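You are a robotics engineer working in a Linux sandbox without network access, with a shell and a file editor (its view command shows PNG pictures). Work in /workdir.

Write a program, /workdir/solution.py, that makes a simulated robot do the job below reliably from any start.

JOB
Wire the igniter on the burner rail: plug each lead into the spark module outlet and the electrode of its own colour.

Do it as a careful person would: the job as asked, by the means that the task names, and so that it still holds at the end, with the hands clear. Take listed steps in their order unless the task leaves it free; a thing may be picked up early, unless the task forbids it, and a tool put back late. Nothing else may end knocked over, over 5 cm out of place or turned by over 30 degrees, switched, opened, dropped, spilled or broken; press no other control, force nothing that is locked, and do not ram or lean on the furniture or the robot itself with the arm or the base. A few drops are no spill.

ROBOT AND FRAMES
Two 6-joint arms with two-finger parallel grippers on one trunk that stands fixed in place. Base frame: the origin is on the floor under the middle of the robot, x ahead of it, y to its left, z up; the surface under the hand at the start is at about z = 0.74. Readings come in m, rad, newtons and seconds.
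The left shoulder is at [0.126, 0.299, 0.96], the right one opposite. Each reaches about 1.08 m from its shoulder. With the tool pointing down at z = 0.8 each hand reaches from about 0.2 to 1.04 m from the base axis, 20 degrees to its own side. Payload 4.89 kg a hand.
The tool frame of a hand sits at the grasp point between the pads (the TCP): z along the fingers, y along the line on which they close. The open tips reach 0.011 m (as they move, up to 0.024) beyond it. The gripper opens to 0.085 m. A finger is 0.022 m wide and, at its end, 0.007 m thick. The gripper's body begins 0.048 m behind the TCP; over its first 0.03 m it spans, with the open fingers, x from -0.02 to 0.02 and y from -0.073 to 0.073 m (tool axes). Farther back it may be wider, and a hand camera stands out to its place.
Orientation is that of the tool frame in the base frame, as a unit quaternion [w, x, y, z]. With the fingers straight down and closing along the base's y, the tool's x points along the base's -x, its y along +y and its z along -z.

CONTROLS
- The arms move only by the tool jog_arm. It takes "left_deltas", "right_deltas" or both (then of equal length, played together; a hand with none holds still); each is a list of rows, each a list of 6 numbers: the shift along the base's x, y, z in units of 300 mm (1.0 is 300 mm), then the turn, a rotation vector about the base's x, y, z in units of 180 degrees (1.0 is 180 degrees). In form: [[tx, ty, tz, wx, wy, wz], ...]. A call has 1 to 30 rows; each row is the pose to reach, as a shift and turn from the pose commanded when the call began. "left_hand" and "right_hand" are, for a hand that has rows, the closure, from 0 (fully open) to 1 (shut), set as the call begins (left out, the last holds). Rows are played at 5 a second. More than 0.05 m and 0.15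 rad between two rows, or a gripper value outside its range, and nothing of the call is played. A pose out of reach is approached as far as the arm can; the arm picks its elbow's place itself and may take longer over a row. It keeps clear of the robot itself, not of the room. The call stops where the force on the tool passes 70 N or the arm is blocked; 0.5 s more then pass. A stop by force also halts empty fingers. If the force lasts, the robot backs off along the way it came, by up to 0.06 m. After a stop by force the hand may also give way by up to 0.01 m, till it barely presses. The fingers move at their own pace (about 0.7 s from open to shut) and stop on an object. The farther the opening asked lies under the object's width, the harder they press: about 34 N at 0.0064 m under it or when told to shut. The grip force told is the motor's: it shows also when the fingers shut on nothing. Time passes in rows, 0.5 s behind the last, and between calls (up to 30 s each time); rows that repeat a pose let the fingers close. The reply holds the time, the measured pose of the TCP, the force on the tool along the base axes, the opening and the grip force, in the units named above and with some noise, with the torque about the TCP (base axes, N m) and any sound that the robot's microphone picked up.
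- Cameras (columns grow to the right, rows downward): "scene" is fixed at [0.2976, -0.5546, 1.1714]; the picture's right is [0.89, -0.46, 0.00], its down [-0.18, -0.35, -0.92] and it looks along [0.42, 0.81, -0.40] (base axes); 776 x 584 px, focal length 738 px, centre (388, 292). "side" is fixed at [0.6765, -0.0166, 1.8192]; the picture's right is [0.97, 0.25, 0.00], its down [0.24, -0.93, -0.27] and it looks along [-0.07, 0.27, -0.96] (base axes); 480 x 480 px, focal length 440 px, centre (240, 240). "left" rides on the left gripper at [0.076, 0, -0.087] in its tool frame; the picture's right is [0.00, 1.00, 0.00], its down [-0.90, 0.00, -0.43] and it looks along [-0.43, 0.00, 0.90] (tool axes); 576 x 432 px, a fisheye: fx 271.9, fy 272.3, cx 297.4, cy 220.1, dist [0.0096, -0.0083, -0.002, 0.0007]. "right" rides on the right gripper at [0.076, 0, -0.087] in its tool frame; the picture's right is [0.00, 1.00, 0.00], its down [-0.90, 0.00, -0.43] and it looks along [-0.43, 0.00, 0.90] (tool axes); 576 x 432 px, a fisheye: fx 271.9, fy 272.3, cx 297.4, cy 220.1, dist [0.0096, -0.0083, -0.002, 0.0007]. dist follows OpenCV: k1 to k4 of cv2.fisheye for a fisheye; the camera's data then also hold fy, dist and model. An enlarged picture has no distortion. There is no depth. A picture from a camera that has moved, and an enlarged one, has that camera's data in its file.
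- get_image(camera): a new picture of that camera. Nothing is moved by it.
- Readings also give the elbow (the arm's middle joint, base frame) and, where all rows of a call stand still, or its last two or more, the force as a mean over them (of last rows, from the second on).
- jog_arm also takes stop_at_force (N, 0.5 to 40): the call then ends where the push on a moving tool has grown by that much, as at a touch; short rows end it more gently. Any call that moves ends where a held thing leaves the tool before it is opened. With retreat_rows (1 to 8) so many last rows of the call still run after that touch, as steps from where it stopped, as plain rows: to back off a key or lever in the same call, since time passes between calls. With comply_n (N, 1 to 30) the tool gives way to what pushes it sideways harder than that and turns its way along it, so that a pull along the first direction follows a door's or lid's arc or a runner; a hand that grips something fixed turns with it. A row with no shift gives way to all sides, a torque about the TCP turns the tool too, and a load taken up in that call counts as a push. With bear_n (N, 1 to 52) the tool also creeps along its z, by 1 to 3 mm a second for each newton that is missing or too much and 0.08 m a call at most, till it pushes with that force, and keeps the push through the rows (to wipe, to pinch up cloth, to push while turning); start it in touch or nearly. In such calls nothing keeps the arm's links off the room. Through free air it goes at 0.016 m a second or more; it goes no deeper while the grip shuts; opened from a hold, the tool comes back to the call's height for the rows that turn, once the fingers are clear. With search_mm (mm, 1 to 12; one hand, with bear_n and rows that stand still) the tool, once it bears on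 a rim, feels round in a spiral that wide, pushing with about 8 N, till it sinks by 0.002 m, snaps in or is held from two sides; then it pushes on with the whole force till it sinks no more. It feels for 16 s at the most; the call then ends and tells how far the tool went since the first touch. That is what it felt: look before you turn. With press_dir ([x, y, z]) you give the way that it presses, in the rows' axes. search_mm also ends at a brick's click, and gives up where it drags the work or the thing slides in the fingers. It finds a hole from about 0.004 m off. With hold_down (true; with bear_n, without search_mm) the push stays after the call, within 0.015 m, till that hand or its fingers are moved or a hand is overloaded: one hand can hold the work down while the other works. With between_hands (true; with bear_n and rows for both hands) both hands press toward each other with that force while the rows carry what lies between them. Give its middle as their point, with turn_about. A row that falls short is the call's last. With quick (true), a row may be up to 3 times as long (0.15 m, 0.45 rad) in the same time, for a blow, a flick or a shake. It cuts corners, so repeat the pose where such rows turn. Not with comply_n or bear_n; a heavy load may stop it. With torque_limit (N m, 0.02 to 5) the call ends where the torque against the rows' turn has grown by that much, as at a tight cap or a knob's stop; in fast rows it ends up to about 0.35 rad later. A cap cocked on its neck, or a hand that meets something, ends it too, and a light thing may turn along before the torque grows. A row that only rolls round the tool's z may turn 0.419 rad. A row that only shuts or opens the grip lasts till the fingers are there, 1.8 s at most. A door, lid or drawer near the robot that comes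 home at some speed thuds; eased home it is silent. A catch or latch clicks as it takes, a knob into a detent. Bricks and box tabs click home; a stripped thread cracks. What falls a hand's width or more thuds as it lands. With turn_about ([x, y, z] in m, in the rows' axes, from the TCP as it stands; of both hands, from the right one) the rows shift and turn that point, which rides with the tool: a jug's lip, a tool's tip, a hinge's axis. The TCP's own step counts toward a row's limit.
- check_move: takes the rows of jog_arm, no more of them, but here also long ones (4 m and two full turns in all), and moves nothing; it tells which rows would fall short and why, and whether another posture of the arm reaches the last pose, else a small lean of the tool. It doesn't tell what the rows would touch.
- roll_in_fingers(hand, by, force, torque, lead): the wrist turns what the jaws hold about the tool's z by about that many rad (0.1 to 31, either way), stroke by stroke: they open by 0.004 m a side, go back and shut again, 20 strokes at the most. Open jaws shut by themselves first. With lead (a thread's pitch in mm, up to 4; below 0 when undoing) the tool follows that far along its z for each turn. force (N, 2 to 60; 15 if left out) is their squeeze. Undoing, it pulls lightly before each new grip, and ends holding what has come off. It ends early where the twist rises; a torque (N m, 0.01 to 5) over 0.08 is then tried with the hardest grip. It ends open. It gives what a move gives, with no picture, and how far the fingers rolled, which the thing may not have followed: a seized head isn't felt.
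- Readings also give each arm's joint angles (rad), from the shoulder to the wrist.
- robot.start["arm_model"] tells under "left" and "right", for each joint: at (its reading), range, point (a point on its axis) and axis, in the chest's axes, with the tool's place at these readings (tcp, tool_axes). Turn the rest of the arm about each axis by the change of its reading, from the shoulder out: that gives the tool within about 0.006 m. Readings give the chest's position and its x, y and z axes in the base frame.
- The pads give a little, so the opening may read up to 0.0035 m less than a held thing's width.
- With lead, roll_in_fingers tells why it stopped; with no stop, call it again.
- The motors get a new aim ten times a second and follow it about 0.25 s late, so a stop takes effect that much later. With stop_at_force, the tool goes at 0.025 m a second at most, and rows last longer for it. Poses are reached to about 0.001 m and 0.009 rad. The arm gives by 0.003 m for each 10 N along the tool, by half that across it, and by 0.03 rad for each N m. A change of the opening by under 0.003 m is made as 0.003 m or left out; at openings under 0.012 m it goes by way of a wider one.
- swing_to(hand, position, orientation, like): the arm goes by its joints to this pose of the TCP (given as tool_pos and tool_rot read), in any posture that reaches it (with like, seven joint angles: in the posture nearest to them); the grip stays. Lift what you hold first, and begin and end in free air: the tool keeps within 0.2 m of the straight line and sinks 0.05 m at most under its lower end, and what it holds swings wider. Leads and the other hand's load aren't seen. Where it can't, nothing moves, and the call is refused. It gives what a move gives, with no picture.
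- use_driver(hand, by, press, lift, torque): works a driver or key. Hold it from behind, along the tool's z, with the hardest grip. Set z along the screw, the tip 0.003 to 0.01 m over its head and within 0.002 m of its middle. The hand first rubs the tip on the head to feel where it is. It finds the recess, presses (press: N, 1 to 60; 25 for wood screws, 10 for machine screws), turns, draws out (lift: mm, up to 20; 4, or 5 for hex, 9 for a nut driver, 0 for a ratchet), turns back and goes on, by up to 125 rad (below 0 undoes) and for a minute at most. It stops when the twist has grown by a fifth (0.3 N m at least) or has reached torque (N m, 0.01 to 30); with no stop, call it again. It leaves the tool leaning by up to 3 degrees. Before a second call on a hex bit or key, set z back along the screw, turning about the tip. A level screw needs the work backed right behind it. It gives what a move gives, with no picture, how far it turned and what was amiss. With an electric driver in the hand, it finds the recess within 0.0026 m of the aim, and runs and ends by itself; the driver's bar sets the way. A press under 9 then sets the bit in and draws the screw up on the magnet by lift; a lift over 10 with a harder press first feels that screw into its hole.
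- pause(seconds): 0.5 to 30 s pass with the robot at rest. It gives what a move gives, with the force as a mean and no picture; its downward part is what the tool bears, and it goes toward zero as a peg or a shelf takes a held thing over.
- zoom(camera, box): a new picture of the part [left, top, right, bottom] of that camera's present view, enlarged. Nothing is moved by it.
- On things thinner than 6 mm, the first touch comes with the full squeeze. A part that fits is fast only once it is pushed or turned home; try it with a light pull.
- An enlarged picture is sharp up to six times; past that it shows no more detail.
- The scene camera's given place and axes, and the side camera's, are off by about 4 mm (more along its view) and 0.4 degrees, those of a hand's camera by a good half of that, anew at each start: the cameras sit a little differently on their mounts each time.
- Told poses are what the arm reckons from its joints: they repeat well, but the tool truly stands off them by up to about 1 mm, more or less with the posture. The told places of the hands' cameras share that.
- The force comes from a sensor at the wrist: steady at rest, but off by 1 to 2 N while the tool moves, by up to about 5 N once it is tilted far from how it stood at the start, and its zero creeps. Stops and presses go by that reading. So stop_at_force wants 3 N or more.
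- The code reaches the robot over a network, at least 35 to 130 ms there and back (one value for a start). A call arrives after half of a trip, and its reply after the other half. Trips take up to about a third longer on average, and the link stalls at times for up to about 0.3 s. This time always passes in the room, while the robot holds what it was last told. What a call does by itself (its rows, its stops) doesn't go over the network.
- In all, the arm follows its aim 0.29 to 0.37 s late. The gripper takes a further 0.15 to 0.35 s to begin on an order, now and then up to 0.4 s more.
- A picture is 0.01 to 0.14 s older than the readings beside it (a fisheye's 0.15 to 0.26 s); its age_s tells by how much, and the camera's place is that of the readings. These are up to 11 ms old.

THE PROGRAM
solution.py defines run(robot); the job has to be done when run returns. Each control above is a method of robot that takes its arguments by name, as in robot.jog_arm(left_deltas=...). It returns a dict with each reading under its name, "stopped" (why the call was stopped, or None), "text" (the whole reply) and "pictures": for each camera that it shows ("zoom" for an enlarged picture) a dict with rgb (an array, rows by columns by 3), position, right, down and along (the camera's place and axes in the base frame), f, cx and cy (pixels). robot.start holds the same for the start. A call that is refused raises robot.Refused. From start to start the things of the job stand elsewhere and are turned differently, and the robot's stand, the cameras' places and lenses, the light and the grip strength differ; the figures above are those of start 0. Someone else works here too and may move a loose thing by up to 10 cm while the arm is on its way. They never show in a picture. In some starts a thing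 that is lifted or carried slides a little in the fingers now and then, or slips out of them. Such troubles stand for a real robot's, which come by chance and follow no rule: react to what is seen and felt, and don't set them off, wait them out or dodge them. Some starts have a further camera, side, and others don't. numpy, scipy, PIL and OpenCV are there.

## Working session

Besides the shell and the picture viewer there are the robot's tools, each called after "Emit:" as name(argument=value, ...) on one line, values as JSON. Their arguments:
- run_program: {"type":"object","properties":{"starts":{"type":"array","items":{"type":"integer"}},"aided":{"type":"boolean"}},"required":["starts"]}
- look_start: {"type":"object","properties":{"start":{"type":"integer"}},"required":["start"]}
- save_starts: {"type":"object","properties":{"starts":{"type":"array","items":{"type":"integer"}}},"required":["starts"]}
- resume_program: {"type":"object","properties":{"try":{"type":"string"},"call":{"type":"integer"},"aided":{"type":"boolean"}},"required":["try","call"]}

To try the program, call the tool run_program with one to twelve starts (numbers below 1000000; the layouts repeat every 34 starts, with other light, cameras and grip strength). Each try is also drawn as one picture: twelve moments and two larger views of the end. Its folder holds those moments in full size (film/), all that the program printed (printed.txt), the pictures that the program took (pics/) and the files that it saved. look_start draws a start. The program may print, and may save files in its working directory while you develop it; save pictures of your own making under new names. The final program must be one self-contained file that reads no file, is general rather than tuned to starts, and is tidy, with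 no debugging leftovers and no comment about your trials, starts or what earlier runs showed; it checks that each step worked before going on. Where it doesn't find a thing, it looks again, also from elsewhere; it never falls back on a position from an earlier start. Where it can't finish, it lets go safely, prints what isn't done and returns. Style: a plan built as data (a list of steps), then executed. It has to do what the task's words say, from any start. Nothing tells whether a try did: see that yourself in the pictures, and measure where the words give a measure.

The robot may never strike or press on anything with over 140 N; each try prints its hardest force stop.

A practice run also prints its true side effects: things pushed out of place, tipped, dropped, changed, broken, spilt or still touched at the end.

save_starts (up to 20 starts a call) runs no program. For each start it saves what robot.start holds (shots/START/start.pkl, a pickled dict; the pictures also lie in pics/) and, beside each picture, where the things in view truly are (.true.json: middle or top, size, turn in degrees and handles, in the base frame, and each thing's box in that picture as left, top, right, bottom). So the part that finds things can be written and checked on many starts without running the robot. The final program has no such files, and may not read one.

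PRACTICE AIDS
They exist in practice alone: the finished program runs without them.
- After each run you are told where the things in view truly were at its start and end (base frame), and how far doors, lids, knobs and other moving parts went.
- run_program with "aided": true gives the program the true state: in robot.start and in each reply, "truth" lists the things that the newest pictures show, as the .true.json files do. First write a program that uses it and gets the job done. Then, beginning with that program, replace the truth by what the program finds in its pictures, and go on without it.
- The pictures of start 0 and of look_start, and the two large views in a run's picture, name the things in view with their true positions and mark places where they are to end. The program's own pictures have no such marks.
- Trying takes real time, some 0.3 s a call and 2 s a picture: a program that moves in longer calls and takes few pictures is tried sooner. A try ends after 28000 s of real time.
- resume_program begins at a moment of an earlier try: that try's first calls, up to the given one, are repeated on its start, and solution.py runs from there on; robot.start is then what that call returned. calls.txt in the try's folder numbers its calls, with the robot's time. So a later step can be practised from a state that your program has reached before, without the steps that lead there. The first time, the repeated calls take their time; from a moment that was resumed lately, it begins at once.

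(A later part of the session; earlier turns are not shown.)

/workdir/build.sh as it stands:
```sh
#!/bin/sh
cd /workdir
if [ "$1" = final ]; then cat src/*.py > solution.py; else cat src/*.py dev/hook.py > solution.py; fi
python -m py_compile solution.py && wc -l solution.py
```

Emit:
run_program(starts=[1213,1248,1283,1318,1353,1388,1423,1458,1493,1528,1563,2021], aided=false)

```text
start 1213: the program ran to its end; ended at 610 s after 343 calls; force stops 0; side effects: none; picture: runs/056_start1213/film.png
truly, at the start (base frame, m): yellow igniter lead middle [0.736, 0.76, 0.746]; yellow plug middle [0.627, 0.757, 0.75], turned -76.0 degrees; yellow plug middle [0.639, 0.711, 0.75], turned -76.0 degrees; blue igniter lead middle [0.764, 0.648, 0.746]; blue plug middle [0.655, 0.645, 0.75], turned -76.0 degrees; blue plug middle [0.667, 0.598, 0.75], turned -76.0 degrees; red igniter lead middle [0.772, 0.053, 0.746]; red plug middle [0.663, 0.047, 0.75], turned -75.0 degrees; red plug middle [0.675, 0.001, 0.75], turned -75.0 degrees; green igniter lead middle [0.802, -0.059, 0.746]; green plug middle [0.693, -0.064, 0.75], turned -75.0 degrees; green plug middle [0.706, -0.111, 0.75], turned -75.0 degrees; first lead tray middle [0.719, 0.696, 0.747], turned -76.0 degrees; second lead tray middle [0.756, -0.012, 0.747], turned -75.0 degrees; burner rail middle [0.73, 0.339, 0.766], turned -85.0 degrees
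truly, at the end (base frame, m): yellow igniter lead middle [0.756, 0.308, 0.824]; yellow plug middle [0.734, 0.378, 0.803], turned -116.0 degrees; yellow plug middle [0.669, 0.283, 0.803], turned -84.0 degrees; blue igniter lead middle [0.748, 0.267, 0.809]; blue plug middle [0.746, 0.226, 0.803], turned -92.0 degrees; blue plug middle [0.666, 0.317, 0.803], turned -88.0 degrees; red igniter lead middle [0.737, 0.412, 0.814]; red plug middle [0.664, 0.351, 0.803], turned -82.0 degrees; red plug middle [0.728, 0.454, 0.803], turned -44.0 degrees; green igniter lead middle [0.753, 0.369, 0.863]; green plug middle [0.661, 0.385, 0.803], turned -90.0 degrees; green plug middle [0.74, 0.302, 0.803], turned -94.0 degrees; burner rail middle [0.73, 0.339, 0.766], turned -85.0 degrees
All four leads are plugged in at both ends.

start 1248: the program ran to its end; ended at 612 s after 353 calls; force stops 0; side effects: none; picture: runs/056_start1248/film.png
truly, at the start (base frame, m): yellow igniter lead middle [0.827, 0.675, 0.746]; yellow plug middle [0.72, 0.699, 0.75], turned -90.0 degrees; yellow plug middle [0.72, 0.651, 0.75], turned -90.0 degrees; blue igniter lead middle [0.827, 0.559, 0.746]; blue plug middle [0.72, 0.583, 0.75], turned -90.0 degrees; blue plug middle [0.72, 0.535, 0.75], turned -90.0 degrees; red igniter lead middle [0.783, 0.019, 0.746]; red plug middle [0.682, 0.061, 0.75], turned -100.0 degrees; red plug middle [0.674, 0.014, 0.75], turned -100.0 degrees; green igniter lead middle [0.763, -0.095, 0.746]; green plug middle [0.662, -0.053, 0.75], turned -100.0 degrees; green plug middle [0.654, -0.101, 0.75], turned -100.0 degrees; second lead tray middle [0.741, -0.033, 0.747], turned -100.0 degrees; burner rail middle [0.728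, 0.294, 0.766], turned -97.0 degrees
truly, at the end (base frame, m): yellow igniter lead middle [0.75, 0.257, 0.823]; yellow plug middle [0.74, 0.331, 0.803], turned -143.0 degrees; yellow plug middle [0.657, 0.252, 0.803], turned -97.0 degrees; blue igniter lead middle [0.724, 0.225, 0.808]; blue plug middle [0.72, 0.18, 0.803], turned -155.0 degrees; blue plug middle [0.661, 0.286, 0.803], turned -95.0 degrees; red igniter lead middle [0.75, 0.329, 0.839]; red plug middle [0.666, 0.319, 0.803], turned -96.0 degrees; red plug middle [0.749, 0.406, 0.803], turned -141.0 degrees; green igniter lead middle [0.754, 0.322, 0.868]; green plug middle [0.67, 0.353, 0.803], turned -103.0 degrees; green plug middle [0.73, 0.256, 0.803], turned -96.0 degrees; burner rail middle [0.728, 0.294, 0.766], turned -97.0 degrees
All four leads are plugged in at both ends.

start 1283: the program ran to its end; ended at 644 s after 344 calls; force stops 0; side effects: none; picture: runs/056_start1283/film.png
truly, at the start (base frame, m): yellow igniter lead middle [0.825, 0.772, 0.746]; yellow plug middle [0.725, 0.815, 0.75], turned -101.0 degrees; yellow plug middle [0.716, 0.768, 0.75], turned -101.0 degrees; blue igniter lead middle [0.803, 0.658, 0.746]; blue plug middle [0.703, 0.702, 0.75], turned -101.0 degrees; blue plug middle [0.694, 0.654, 0.75], turned -101.0 degrees; red igniter lead middle [0.743, 0.1, 0.746]; red plug middle [0.642, 0.14, 0.75], turned -99.0 degrees; red plug middle [0.634, 0.093, 0.75], turned -99.0 degrees; green igniter lead middle [0.725, -0.014, 0.746]; green plug middle [0.624, 0.026, 0.75], turned -99.0 degrees; green plug middle [0.617, -0.022, 0.75], turned -99.0 degrees; second lead tray middle [0.702, 0.048, 0.747], turned -99.0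 degrees
truly, at the end (base frame, m): yellow igniter lead middle [0.734, 0.352, 0.82]; yellow plug middle [0.714, 0.422, 0.803], turned -102.0 degrees; yellow plug middle [0.646, 0.33, 0.803], turned -89.0 degrees; blue igniter lead middle [0.699, 0.279, 0.807]; blue plug middle [0.721, 0.27, 0.803], turned -114.0 degrees; blue plug middle [0.645, 0.364, 0.803], turned -95.0 degrees; red igniter lead middle [0.718, 0.455, 0.814]; red plug middle [0.643, 0.398, 0.803], turned -86.0 degrees; red plug middle [0.711, 0.498, 0.803], turned -53.0 degrees; green igniter lead middle [0.732, 0.417, 0.86]; green plug middle [0.642, 0.432, 0.803], turned -92.0 degrees; green plug middle [0.718, 0.346, 0.803], turned -79.0 degrees; burner rail middle [0.709, 0.384, 0.766], turned -88.0 degrees
All four leads are plugged in at both ends.

start 1318: the program ran to its end; ended at 599 s after 335 calls; force stops 0; side effects: none; picture: runs/056_start1318/film.png
truly, at the start (base frame, m): yellow igniter lead middle [0.744, 0.757, 0.746]; yellow plug middle [0.642, 0.795, 0.75], turned -98.0 degrees; yellow plug middle [0.635, 0.748, 0.75], turned -98.0 degrees; blue igniter lead middle [0.727, 0.642, 0.746]; blue plug middle [0.625, 0.681, 0.75], turned -98.0 degrees; blue plug middle [0.619, 0.633, 0.75], turned -98.0 degrees; red igniter lead middle [0.77, 0.133, 0.746]; red plug middle [0.663, 0.156, 0.75], turned -90.0 degrees; red plug middle [0.664, 0.108, 0.75], turned -90.0 degrees; green igniter lead middle [0.77, 0.017, 0.746]; green plug middle [0.664, 0.04, 0.75], turned -90.0 degrees; green plug middle [0.664, -0.008, 0.75], turned -90.0 degrees; second lead tray middle [0.738, 0.074, 0.747], turned -90.0 degrees
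truly, at the end (base frame, m): yellow igniter lead middle [0.722, 0.349, 0.828]; yellow plug middle [0.702, 0.42, 0.803], turned -130.0 degrees; yellow plug middle [0.625, 0.335, 0.803], turned -95.0 degrees; blue igniter lead middle [0.701, 0.329, 0.816]; blue plug middle [0.694, 0.268, 0.803], turned -137.0 degrees; blue plug middle [0.627, 0.369, 0.803], turned -96.0 degrees; red igniter lead middle [0.713, 0.421, 0.841]; red plug middle [0.629, 0.403, 0.803], turned -90.0 degrees; red plug middle [0.706, 0.495, 0.803], turned -101.0 degrees; green igniter lead middle [0.72, 0.412, 0.86]; green plug middle [0.631, 0.436, 0.803], turned -95.0 degrees; green plug middle [0.698, 0.344, 0.803], turned -103.0 degrees; burner rail middle [0.693, 0.382, 0.766], turned -93.0 degrees
All four leads are plugged in at both ends.

start 1353: the program ran to its end; ended at 628 s after 341 calls; force stops 0; side effects: none; picture: runs/056_start1353/film.png
truly, at the start (base frame, m): yellow igniter lead middle [0.744, 0.795, 0.746]; yellow plug middle [0.638, 0.821, 0.75], turned -92.0 degrees; yellow plug middle [0.636, 0.774, 0.75], turned -92.0 degrees; blue igniter lead middle [0.74, 0.679, 0.746]; blue plug middle [0.635, 0.706, 0.75], turned -92.0 degrees; blue plug middle [0.633, 0.658, 0.75], turned -92.0 degrees; red igniter lead middle [0.821, 0.12, 0.746]; red plug middle [0.712, 0.107, 0.75], turned -71.0 degrees; red plug middle [0.728, 0.062, 0.75], turned -71.0 degrees; green igniter lead middle [0.859, 0.01, 0.746]; green plug middle [0.751, -0.003, 0.75], turned -71.0 degrees; green plug middle [0.767, -0.048, 0.75], turned -71.0 degrees
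truly, at the end (base frame, m): yellow igniter lead middle [0.733, 0.375, 0.821]; yellow plug middle [0.715, 0.443, 0.803], turned -122.0 degrees; yellow plug middle [0.64, 0.356, 0.803], turned -99.0 degrees; blue igniter lead middle [0.711, 0.342, 0.81]; blue plug middle [0.711, 0.291, 0.803], turned -142.0 degrees; blue plug middle [0.641, 0.39, 0.803], turned -93.0 degrees; red igniter lead middle [0.726, 0.447, 0.834]; red plug middle [0.642, 0.424, 0.803], turned -93.0 degrees; red plug middle [0.717, 0.519, 0.803], turned -98.0 degrees; green igniter lead middle [0.732, 0.443, 0.854]; green plug middle [0.643, 0.458, 0.803], turned -102.0 degrees; green plug middle [0.713, 0.367, 0.803], turned -29.0 degrees; burner rail middle [0.707, 0.405, 0.766], turned -92.0 degrees
All four leads are plugged in at both ends.

start 1388: the program ran to its end; ended at 679 s after 371 calls; force stops 0; side effects: none; picture: runs/056_start1388/film.png
truly, at the start (base frame, m): yellow igniter lead middle [0.712, 0.748, 0.746]; yellow plug middle [0.603, 0.745, 0.75], turned -75.0 degrees; yellow plug middle [0.615, 0.698, 0.75], turned -75.0 degrees; blue igniter lead middle [0.741, 0.636, 0.746]; blue plug middle [0.632, 0.632, 0.75], turned -75.0 degrees; blue plug middle [0.644, 0.586, 0.75], turned -75.0 degrees; red igniter lead middle [0.806, 0.058, 0.746]; red plug middle [0.698, 0.042, 0.75], turned -69.0 degrees; red plug middle [0.715, -0.003, 0.75], turned -69.0 degrees; green igniter lead middle [0.847, -0.051, 0.746]; green plug middle [0.739, -0.066, 0.75], turned -69.0 degrees; green plug middle [0.756, -0.111, 0.75], turned -69.0 degrees; first lead tray middle [0.695, 0.684, 0.747], turned -75.0 degrees; burner rail middle [0.692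, 0.351, 0.766], turned -86.0 degrees; second lead tray middle [0.796, -0.008, 0.747], turned -69.0 degrees
truly, at the end (base frame, m): yellow igniter lead middle [0.718, 0.321, 0.815]; yellow plug middle [0.696, 0.39, 0.803], turned -130.0 degrees; yellow plug middle [0.631, 0.295, 0.803], turned -79.0 degrees; blue igniter lead middle [0.709, 0.276, 0.808]; blue plug middle [0.708, 0.238, 0.803], turned -92.0 degrees; blue plug middle [0.628, 0.329, 0.803], turned -87.0 degrees; red igniter lead middle [0.705, 0.388, 0.836]; red plug middle [0.626, 0.363, 0.803], turned -87.0 degrees; red plug middle [0.691, 0.465, 0.803], turned -162.0 degrees; green igniter lead middle [0.713, 0.38, 0.871]; green plug middle [0.624, 0.397, 0.803], turned -83.0 degrees; green plug middle [0.702, 0.314, 0.803], turned -90.0 degrees; burner rail middle [0.692, 0.351, 0.766], turned -86.0 degrees
All four leads are plugged in at both ends.

start 1423: the program ran to its end; ended at 736 s after 385 calls; force stops 0; side effects: none; picture: runs/056_start1423/film.png
truly, at the start (base frame, m): yellow igniter lead middle [0.833, 0.684, 0.746]; yellow plug middle [0.724, 0.687, 0.75], turned -79.0 degrees; yellow plug middle [0.733, 0.64, 0.75], turned -79.0 degrees; blue igniter lead middle [0.855, 0.57, 0.746]; blue plug middle [0.746, 0.573, 0.75], turned -79.0 degrees; blue plug middle [0.755, 0.526, 0.75], turned -79.0 degrees; red igniter lead middle [0.719, -0.006, 0.746]; red plug middle [0.614, 0.022, 0.75], turned -92.0 degrees; red plug middle [0.612, -0.026, 0.75], turned -92.0 degrees; green igniter lead middle [0.714, -0.122, 0.746]; green plug middle [0.609, -0.094, 0.75], turned -92.0 degrees; green plug middle [0.607, -0.142, 0.75], turned -92.0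 degrees; second lead tray middle [0.684, -0.063, 0.747], turned -92.0 degrees; burner rail middle [0.74, 0.298, 0.766], turned -95.0 degrees; first lead tray middle [0.812, 0.621, 0.747], turned -79.0 degrees
truly, at the end (base frame, m): yellow igniter lead middle [0.759, 0.262, 0.814]; yellow plug middle [0.75, 0.335, 0.803], turned -133.0 degrees; yellow plug middle [0.67, 0.253, 0.803], turned -95.0 degrees; blue igniter lead middle [0.743, 0.22, 0.808]; blue plug middle [0.736, 0.184, 0.803], turned -98.0 degrees; blue plug middle [0.673, 0.287, 0.803], turned -96.0 degrees; red igniter lead middle [0.759, 0.336, 0.837]; red plug middle [0.676, 0.321, 0.803], turned -97.0 degrees; red plug middle [0.757, 0.411, 0.803], turned -64.0 degrees; green igniter lead middle [0.767, 0.324, 0.863]; green plug middle [0.679, 0.355, 0.803], turned -103.0 degrees; green plug middle [0.743, 0.26, 0.803], turned -102.0 degrees; burner rail middle [0.74, 0.298, 0.766], turned -95.0 degrees
All four leads are plugged in at both ends.

start 1458: the program ran to its end; ended at 656 s after 365 calls; force stops 0; side effects: none; picture: runs/056_start1458/film.png
truly, at the start (base frame, m): yellow igniter lead middle [0.795, 0.734, 0.746]; yellow plug middle [0.701, 0.789, 0.75], turned -108.0 degrees; yellow plug middle [0.687, 0.744, 0.75], turned -108.0 degrees; blue igniter lead middle [0.759, 0.624, 0.746]; blue plug middle [0.666, 0.679, 0.75], turned -108.0 degrees; blue plug middle [0.651, 0.633, 0.75], turned -108.0 degrees; red igniter lead middle [0.783, 0.046, 0.746]; red plug middle [0.684, 0.092, 0.75], turned -102.0 degrees; red plug middle [0.674, 0.045, 0.75], turned -102.0 degrees; green igniter lead middle [0.757, -0.067, 0.746]; green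 plug middle [0.659, -0.021, 0.75], turned -102.0 degrees; green plug middle [0.648, -0.068, 0.75], turned -102.0 degrees; second lead tray middle [0.738, -0.004, 0.747], turned -102.0 degrees
truly, at the end (base frame, m): yellow igniter lead middle [0.74, 0.308, 0.82]; yellow plug middle [0.717, 0.377, 0.803], turned -93.0 degrees; yellow plug middle [0.654, 0.281, 0.803], turned -88.0 degrees; blue igniter lead middle [0.736, 0.27, 0.809]; blue plug middle [0.733, 0.226, 0.803], turned -93.0 degrees; blue plug middle [0.651, 0.315, 0.803], turned -86.0 degrees; red igniter lead middle [0.72, 0.41, 0.814]; red plug middle [0.648, 0.349, 0.803], turned -87.0 degrees; red plug middle [0.709, 0.452, 0.803], turned -53.0 degrees; green igniter lead middle [0.736, 0.373, 0.86]; green plug middle [0.644, 0.382, 0.803], turned -87.0 degrees; green plug middle [0.725, 0.301, 0.803], turned -80.0 degrees; burner rail middle [0.714, 0.338, 0.766], turned -84.0 degrees
All four leads are plugged in at both ends.

start 1493: the program ran to its end; ended at 637 s after 343 calls; force stops 0; side effects: none; picture: runs/056_start1493/film.png
truly, at the start (base frame, m): yellow igniter lead middle [0.718, 0.703, 0.746]; yellow plug middle [0.61, 0.717, 0.75], turned -85.0 degrees; yellow plug middle [0.614, 0.669, 0.75], turned -85.0 degrees; blue igniter lead middle [0.728, 0.587, 0.746]; blue plug middle [0.62, 0.601, 0.75], turned -85.0 degrees; blue plug middle [0.625, 0.554, 0.75], turned -85.0 degrees; red igniter lead middle [0.76, -0.008, 0.746]; red plug middle [0.66, 0.036, 0.75], turned -101.0 degrees; red plug middle [0.651, -0.011, 0.75], turned -101.0 degrees; green igniter lead middle [0.737, -0.121, 0.746]; green plug middle [0.638, -0.077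, 0.75], turned -101.0 degrees; green plug middle [0.628, -0.125, 0.75], turned -101.0 degrees; first lead tray middle [0.691, 0.642, 0.747], turned -85.0 degrees; second lead tray middle [0.717, -0.058, 0.747], turned -101.0 degrees; burner rail middle [0.682, 0.288, 0.766], turned -87.0 degrees
truly, at the end (base frame, m): yellow igniter lead middle [0.705, 0.255, 0.815]; yellow plug middle [0.687, 0.327, 0.803], turned -139.0 degrees; yellow plug middle [0.62, 0.233, 0.803], turned -90.0 degrees; blue igniter lead middle [0.7, 0.216, 0.807]; blue plug middle [0.696, 0.175, 0.803], turned -94.0 degrees; blue plug middle [0.618, 0.268, 0.803], turned -89.0 degrees; red igniter lead middle [0.691, 0.36, 0.814]; red plug middle [0.616, 0.301, 0.803], turned -83.0 degrees; red plug middle [0.682, 0.403, 0.803], turned -65.0 degrees; green igniter lead middle [0.705, 0.322, 0.862]; green plug middle [0.614, 0.335, 0.803], turned -88.0 degrees; green plug middle [0.692, 0.251, 0.803], turned -84.0 degrees; burner rail middle [0.682, 0.288, 0.766], turned -87.0 degrees
All four leads are plugged in at both ends.

start 1528: the program ran to its end; ended at 752 s after 393 calls; force stops 0; side effects: none; picture: runs/056_start1528/film.png
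truly, at the start (base frame, m): yellow igniter lead middle [0.753, 0.776, 0.746]; yellow plug middle [0.655, 0.825, 0.75], turned -104.0 degrees; yellow plug middle [0.644, 0.779, 0.75], turned -104.0 degrees; blue igniter lead middle [0.724, 0.664, 0.746]; blue plug middle [0.627, 0.713, 0.75], turned -104.0 degrees; blue plug middle [0.616, 0.666, 0.75], turned -104.0 degrees; red igniter lead middle [0.808, 0.128, 0.746]; red plug middle [0.706, 0.167, 0.75], turned -99.0 degrees; red plug middle [0.699, 0.12, 0.75], turned -99.0 degrees; green igniter lead middle [0.79, 0.013, 0.746]; green plug middle [0.688, 0.053, 0.75], turned -99.0 degrees; green plug middle [0.681, 0.005, 0.75], turned -99.0 degrees; second lead tray middle [0.767, 0.075, 0.747], turned -99.0 degrees
truly, at the end (base frame, m): yellow igniter lead middle [0.735, 0.366, 0.816]; yellow plug middle [0.722, 0.438, 0.803], turned -137.0 degrees; yellow plug middle [0.647, 0.352, 0.803], turned -94.0 degrees; blue igniter lead middle [0.726, 0.327, 0.808]; blue plug middle [0.717, 0.286, 0.803], turned -84.0 degrees; blue plug middle [0.648, 0.386, 0.803], turned -96.0 degrees; red igniter lead middle [0.732, 0.467, 0.815]; red plug middle [0.65, 0.42, 0.803], turned -90.0 degrees; red plug middle [0.725, 0.514, 0.803], turned -143.0 degrees; green igniter lead middle [0.738, 0.429, 0.868]; green plug middle [0.651, 0.454, 0.803], turned -93.0 degrees; green plug middle [0.72, 0.362, 0.803], turned -113.0 degrees; burner rail middle [0.714, 0.4, 0.766], turned -92.0 degrees
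All four leads are plugged in at both ends.

start 1563: the program ran to its end; ended at 864 s after 446 calls; force stops 0; side effects: none; picture: runs/056_start1563/film.png
truly, at the start (base frame, m): yellow igniter lead middle [0.736, 0.795, 0.746]; yellow plug middle [0.628, 0.782, 0.75], turned -70.0 degrees; yellow plug middle [0.644, 0.737, 0.75], turned -70.0 degrees; blue igniter lead middle [0.774, 0.686, 0.746]; blue plug middle [0.666, 0.673, 0.75], turned -70.0 degrees; blue plug middle [0.682, 0.627, 0.75], turned -70.0 degrees; red igniter lead middle [0.707, 0.118, 0.746]; red plug middle [0.597, 0.116, 0.75], turned -76.0 degrees; red plug middle [0.609, 0.07, 0.75], turned -76.0 degrees; green igniter lead middle [0.734, 0.006, 0.746]; green plug middle [0.625, 0.003, 0.75], turned -76.0 degrees; green plug middle [0.637, -0.043, 0.75], turned -76.0 degrees; second lead tray middle [0.689, 0.054, 0.747], turned -76.0 degrees; first lead tray middle [0.725, 0.729, 0.747], turned -70.0 degrees; burner rail middle [0.693, 0.383, 0.766], turned -88.0 degrees
truly, at the end (base frame, m): yellow igniter lead middle [0.714, 0.348, 0.813]; yellow plug middle [0.699, 0.421, 0.803], turned -98.0 degrees; yellow plug middle [0.63, 0.33, 0.803], turned -90.0 degrees; blue igniter lead middle [0.711, 0.307, 0.808]; blue plug middle [0.704, 0.27, 0.803], turned -79.0 degrees; blue plug middle [0.629, 0.364, 0.803], turned -89.0 degrees; red igniter lead middle [0.707, 0.452, 0.815]; red plug middle [0.628, 0.399, 0.803], turned -88.0 degrees; red plug middle [0.697, 0.497, 0.803], turned -107.0 degrees; green igniter lead middle [0.704, 0.434, 0.842]; green plug middle [0.627, 0.433, 0.803], turned -91.0 degrees; green plug middle [0.702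, 0.345, 0.803], turned -136.0 degrees; burner rail middle [0.693, 0.383, 0.766], turned -88.0 degrees
All four leads are plugged in at both ends.

start 2021: the program ran to its end; ended at 929 s after 483 calls; force stops 0; side effects: none; picture: runs/056_start2021/film.png
truly, at the start (base frame, m): yellow igniter lead middle [0.833, 0.785, 0.746]; yellow plug middle [0.735, 0.834, 0.75], turned -104.0 degrees; yellow plug middle [0.723, 0.788, 0.75], turned -104.0 degrees; blue igniter lead middle [0.804, 0.673, 0.746]; blue plug middle [0.707, 0.722, 0.75], turned -104.0 degrees; blue plug middle [0.695, 0.675, 0.75], turned -104.0 degrees; red igniter lead middle [0.826, 0.114, 0.746]; red plug middle [0.717, 0.121, 0.75], turned -81.0 degrees; red plug middle [0.725, 0.074, 0.75], turned -81.0 degrees; green igniter lead middle [0.844, 0.0, 0.746]; green plug middle [0.735, 0.007, 0.75], turned -81.0 degrees; green plug middle [0.743, -0.041, 0.75], turned -81.0 degrees; burner rail middle [0.679, 0.386, 0.766], turned -95.0 degrees
truly, at the end (base frame, m): yellow igniter lead middle [0.707, 0.364, 0.815]; yellow plug middle [0.689, 0.423, 0.803], turned -86.0 degrees; yellow plug middle [0.61, 0.34, 0.803], turned -105.0 degrees; blue igniter lead middle [0.68, 0.306, 0.806]; blue plug middle [0.677, 0.272, 0.803], turned -106.0 degrees; blue plug middle [0.613, 0.374, 0.803], turned -98.0 degrees; red igniter lead middle [0.703, 0.431, 0.83]; red plug middle [0.616, 0.408, 0.803], turned -94.0 degrees; red plug middle [0.695, 0.499, 0.803], turned -160.0 degrees; green igniter lead middle [0.704, 0.397, 0.85]; green plug middle [0.684, 0.347, 0.803], turned 131.0 degrees; green plug middle [0.619, 0.442, 0.803], turned 33.0 degrees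; burner rail middle [0.679, 0.386, 0.766], turned -95.0 degrees
green electrode: the fingers met something above the plug
All four leads are plugged in at both ends.
```

View /workdir/runs/056_start2021/film.png

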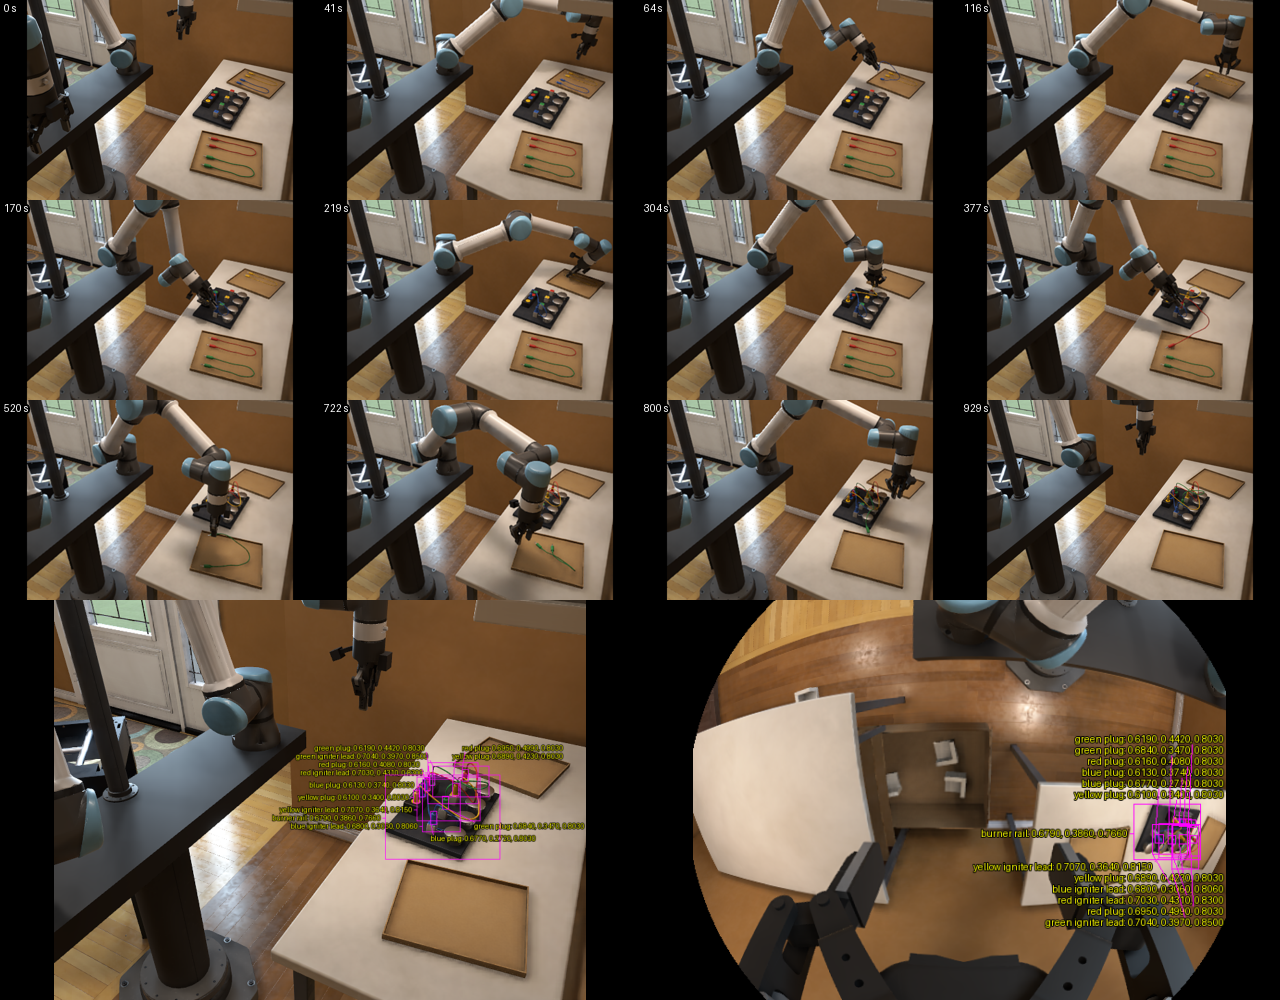

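```bash
cd /workdir && python - <<'E'
import glob,cv2,numpy as np
tiles=[]
for d in sorted(glob.glob('runs/056_start*')):
    f=sorted(glob.glob(d+'/pics/*_zoom.png'))[-1]
    im=cv2.resize(cv2.imread(f),(400,400),interpolation=cv2.INTER_AREA)
    cv2.putText(im,d.split('start')[1],(5,22),0,0.7,(255,255,255),2)
    tiles.append(im)
cv2.imwrite('dev/ends_056.png',np.vstack([np.hstack(tiles[i:i+4]) for i in range(0,12,4)]))
E
```

```text
(no output)
```

View /workdir/dev/ends_056.png

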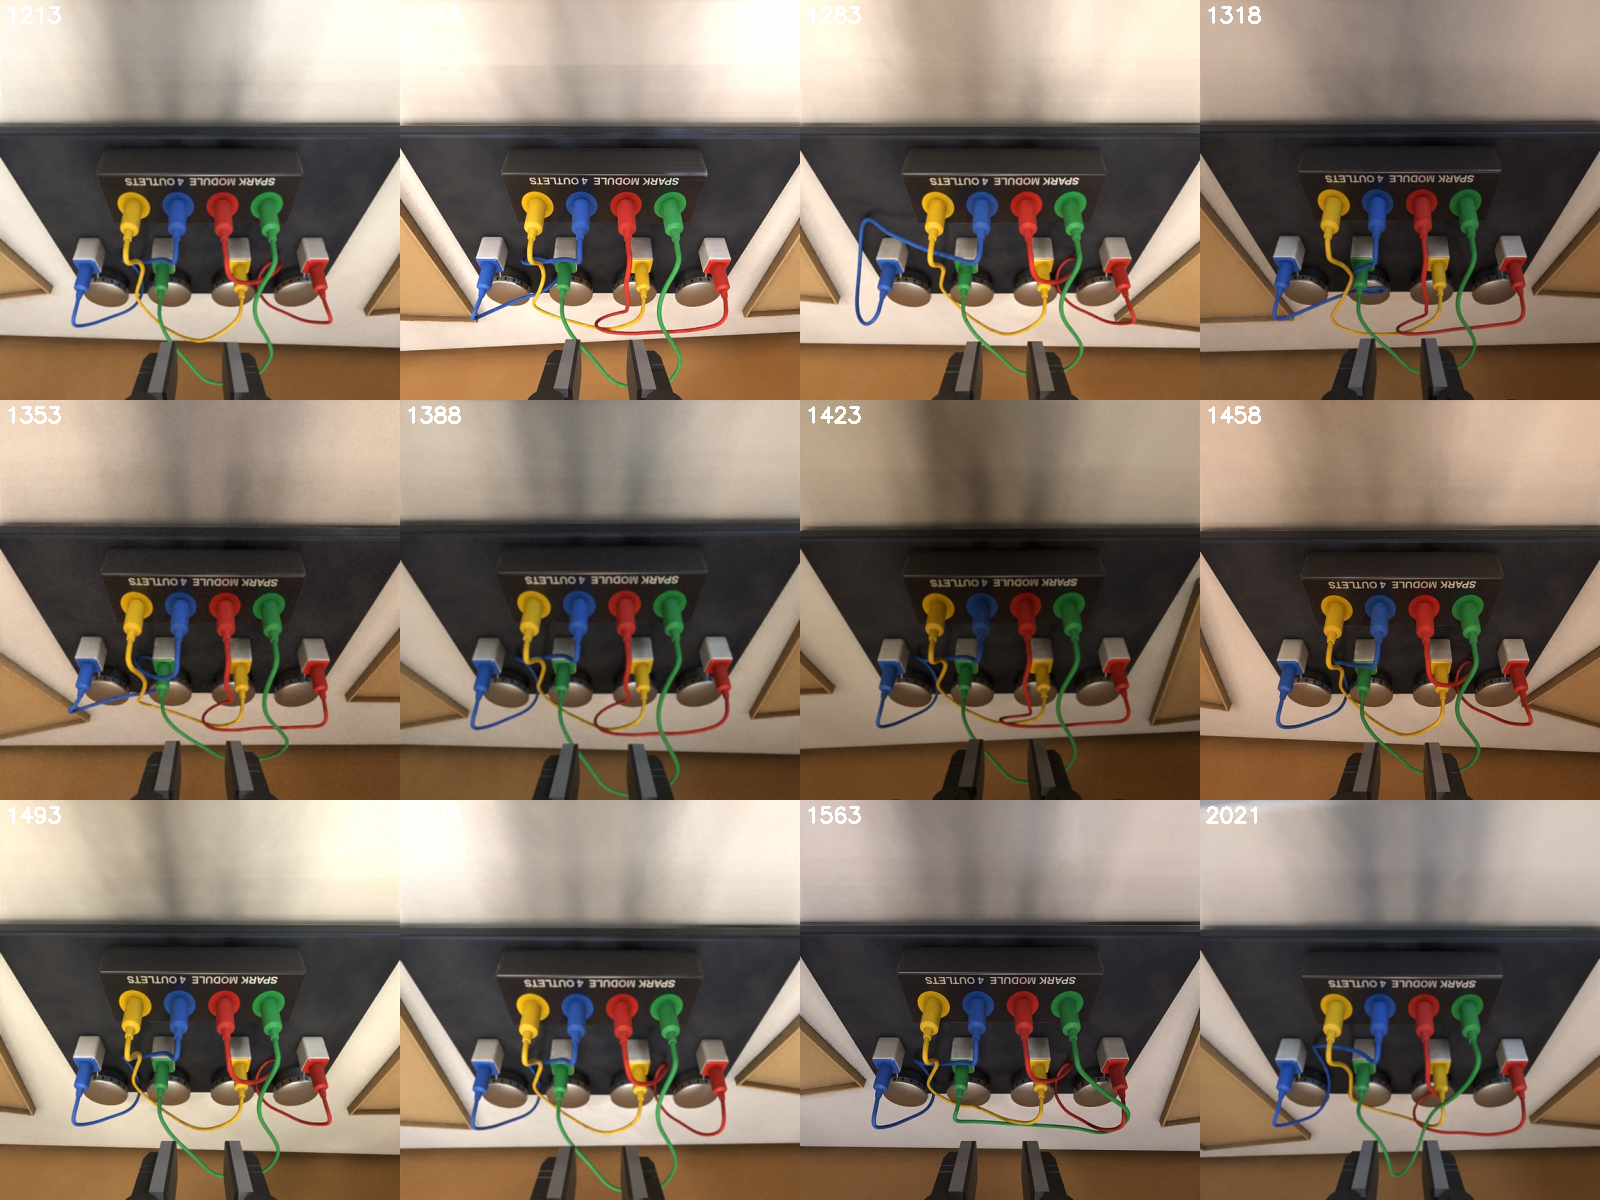

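```bash
cd /workdir && ./build.sh && python -c "
print([ (n, n%34) for n in (2055,2089,2123,2073,2107,2071,2042,2051,2054,2067,2048,2070)])"; cat dev/brief.py | head -40
```

```text
1500 solution.py
[(2055, 15), (2089, 15), (2123, 15), (2073, 33), (2107, 33), (2071, 31), (2042, 2), (2051, 11), (2054, 14), (2067, 27), (2048, 8), (2070, 30)]
import sys,re,glob,pickle,numpy as np
for d in sorted(glob.glob('/workdir/runs/%s_start*'%sys.argv[1])):
    T=open(d+'/dbg.txt').read().split('\n'); out=[]
    for l in T:
        t=l[:7].strip().split('.')[0]
        m=re.search(r'> connect \[(\w)\w+, (\w)',l)
        if m: out.append('\n   %s-%s@%s'%(m[1],m[2],t) if 0 else '| %s%s@%s'%(m[1],m[2],t))
        m=re.search(r'! (take|plug_in|lay_down|recover|review) TROUBLE (.{0,38})',l)
        if m: out.append('[%s %s]'%(t,m[2]))
        for k,v in (('> lay_down','LAY'),('> take_cord','CORD'),('> review','REV'),('DEV DROP','DROP'),('heard: thud','thud'),('heard: pop','pop'),("'bear_n': 34",'p34')):
            if k in l: out.append(v+(t if v in('LAY','CORD','DROP','thud','pop') else ''))
        if 'bear_n' in l: out.append('ok' if 'snap' in l else 'nosnap')
    print(d.split('/')[-1],' '.join(out),'END',T[-2][:7])
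    try:
        L=pickle.load(open(d+'/log.pkl','rb')); last={}
        for i,e in enumerate(L):
            for t in e['truth']:
                if 'tray' in t['name'] or 'rail' in t['name']:
                    v=np.r_[t['centre'],t['yaw']/500]
                    if t['name'] in last and np.abs(v-last[t['name']]).max()>0.008: print('      moved',i,round(e['t']),t['name'],((v-last[t['name']])*[1000,1000,1000,500]).round())
                    if t['name'] not in last or np.abs(v-last[t['name']]).max()>0.008: last[t['name']]=v
    except Exception as e: print(e)
```

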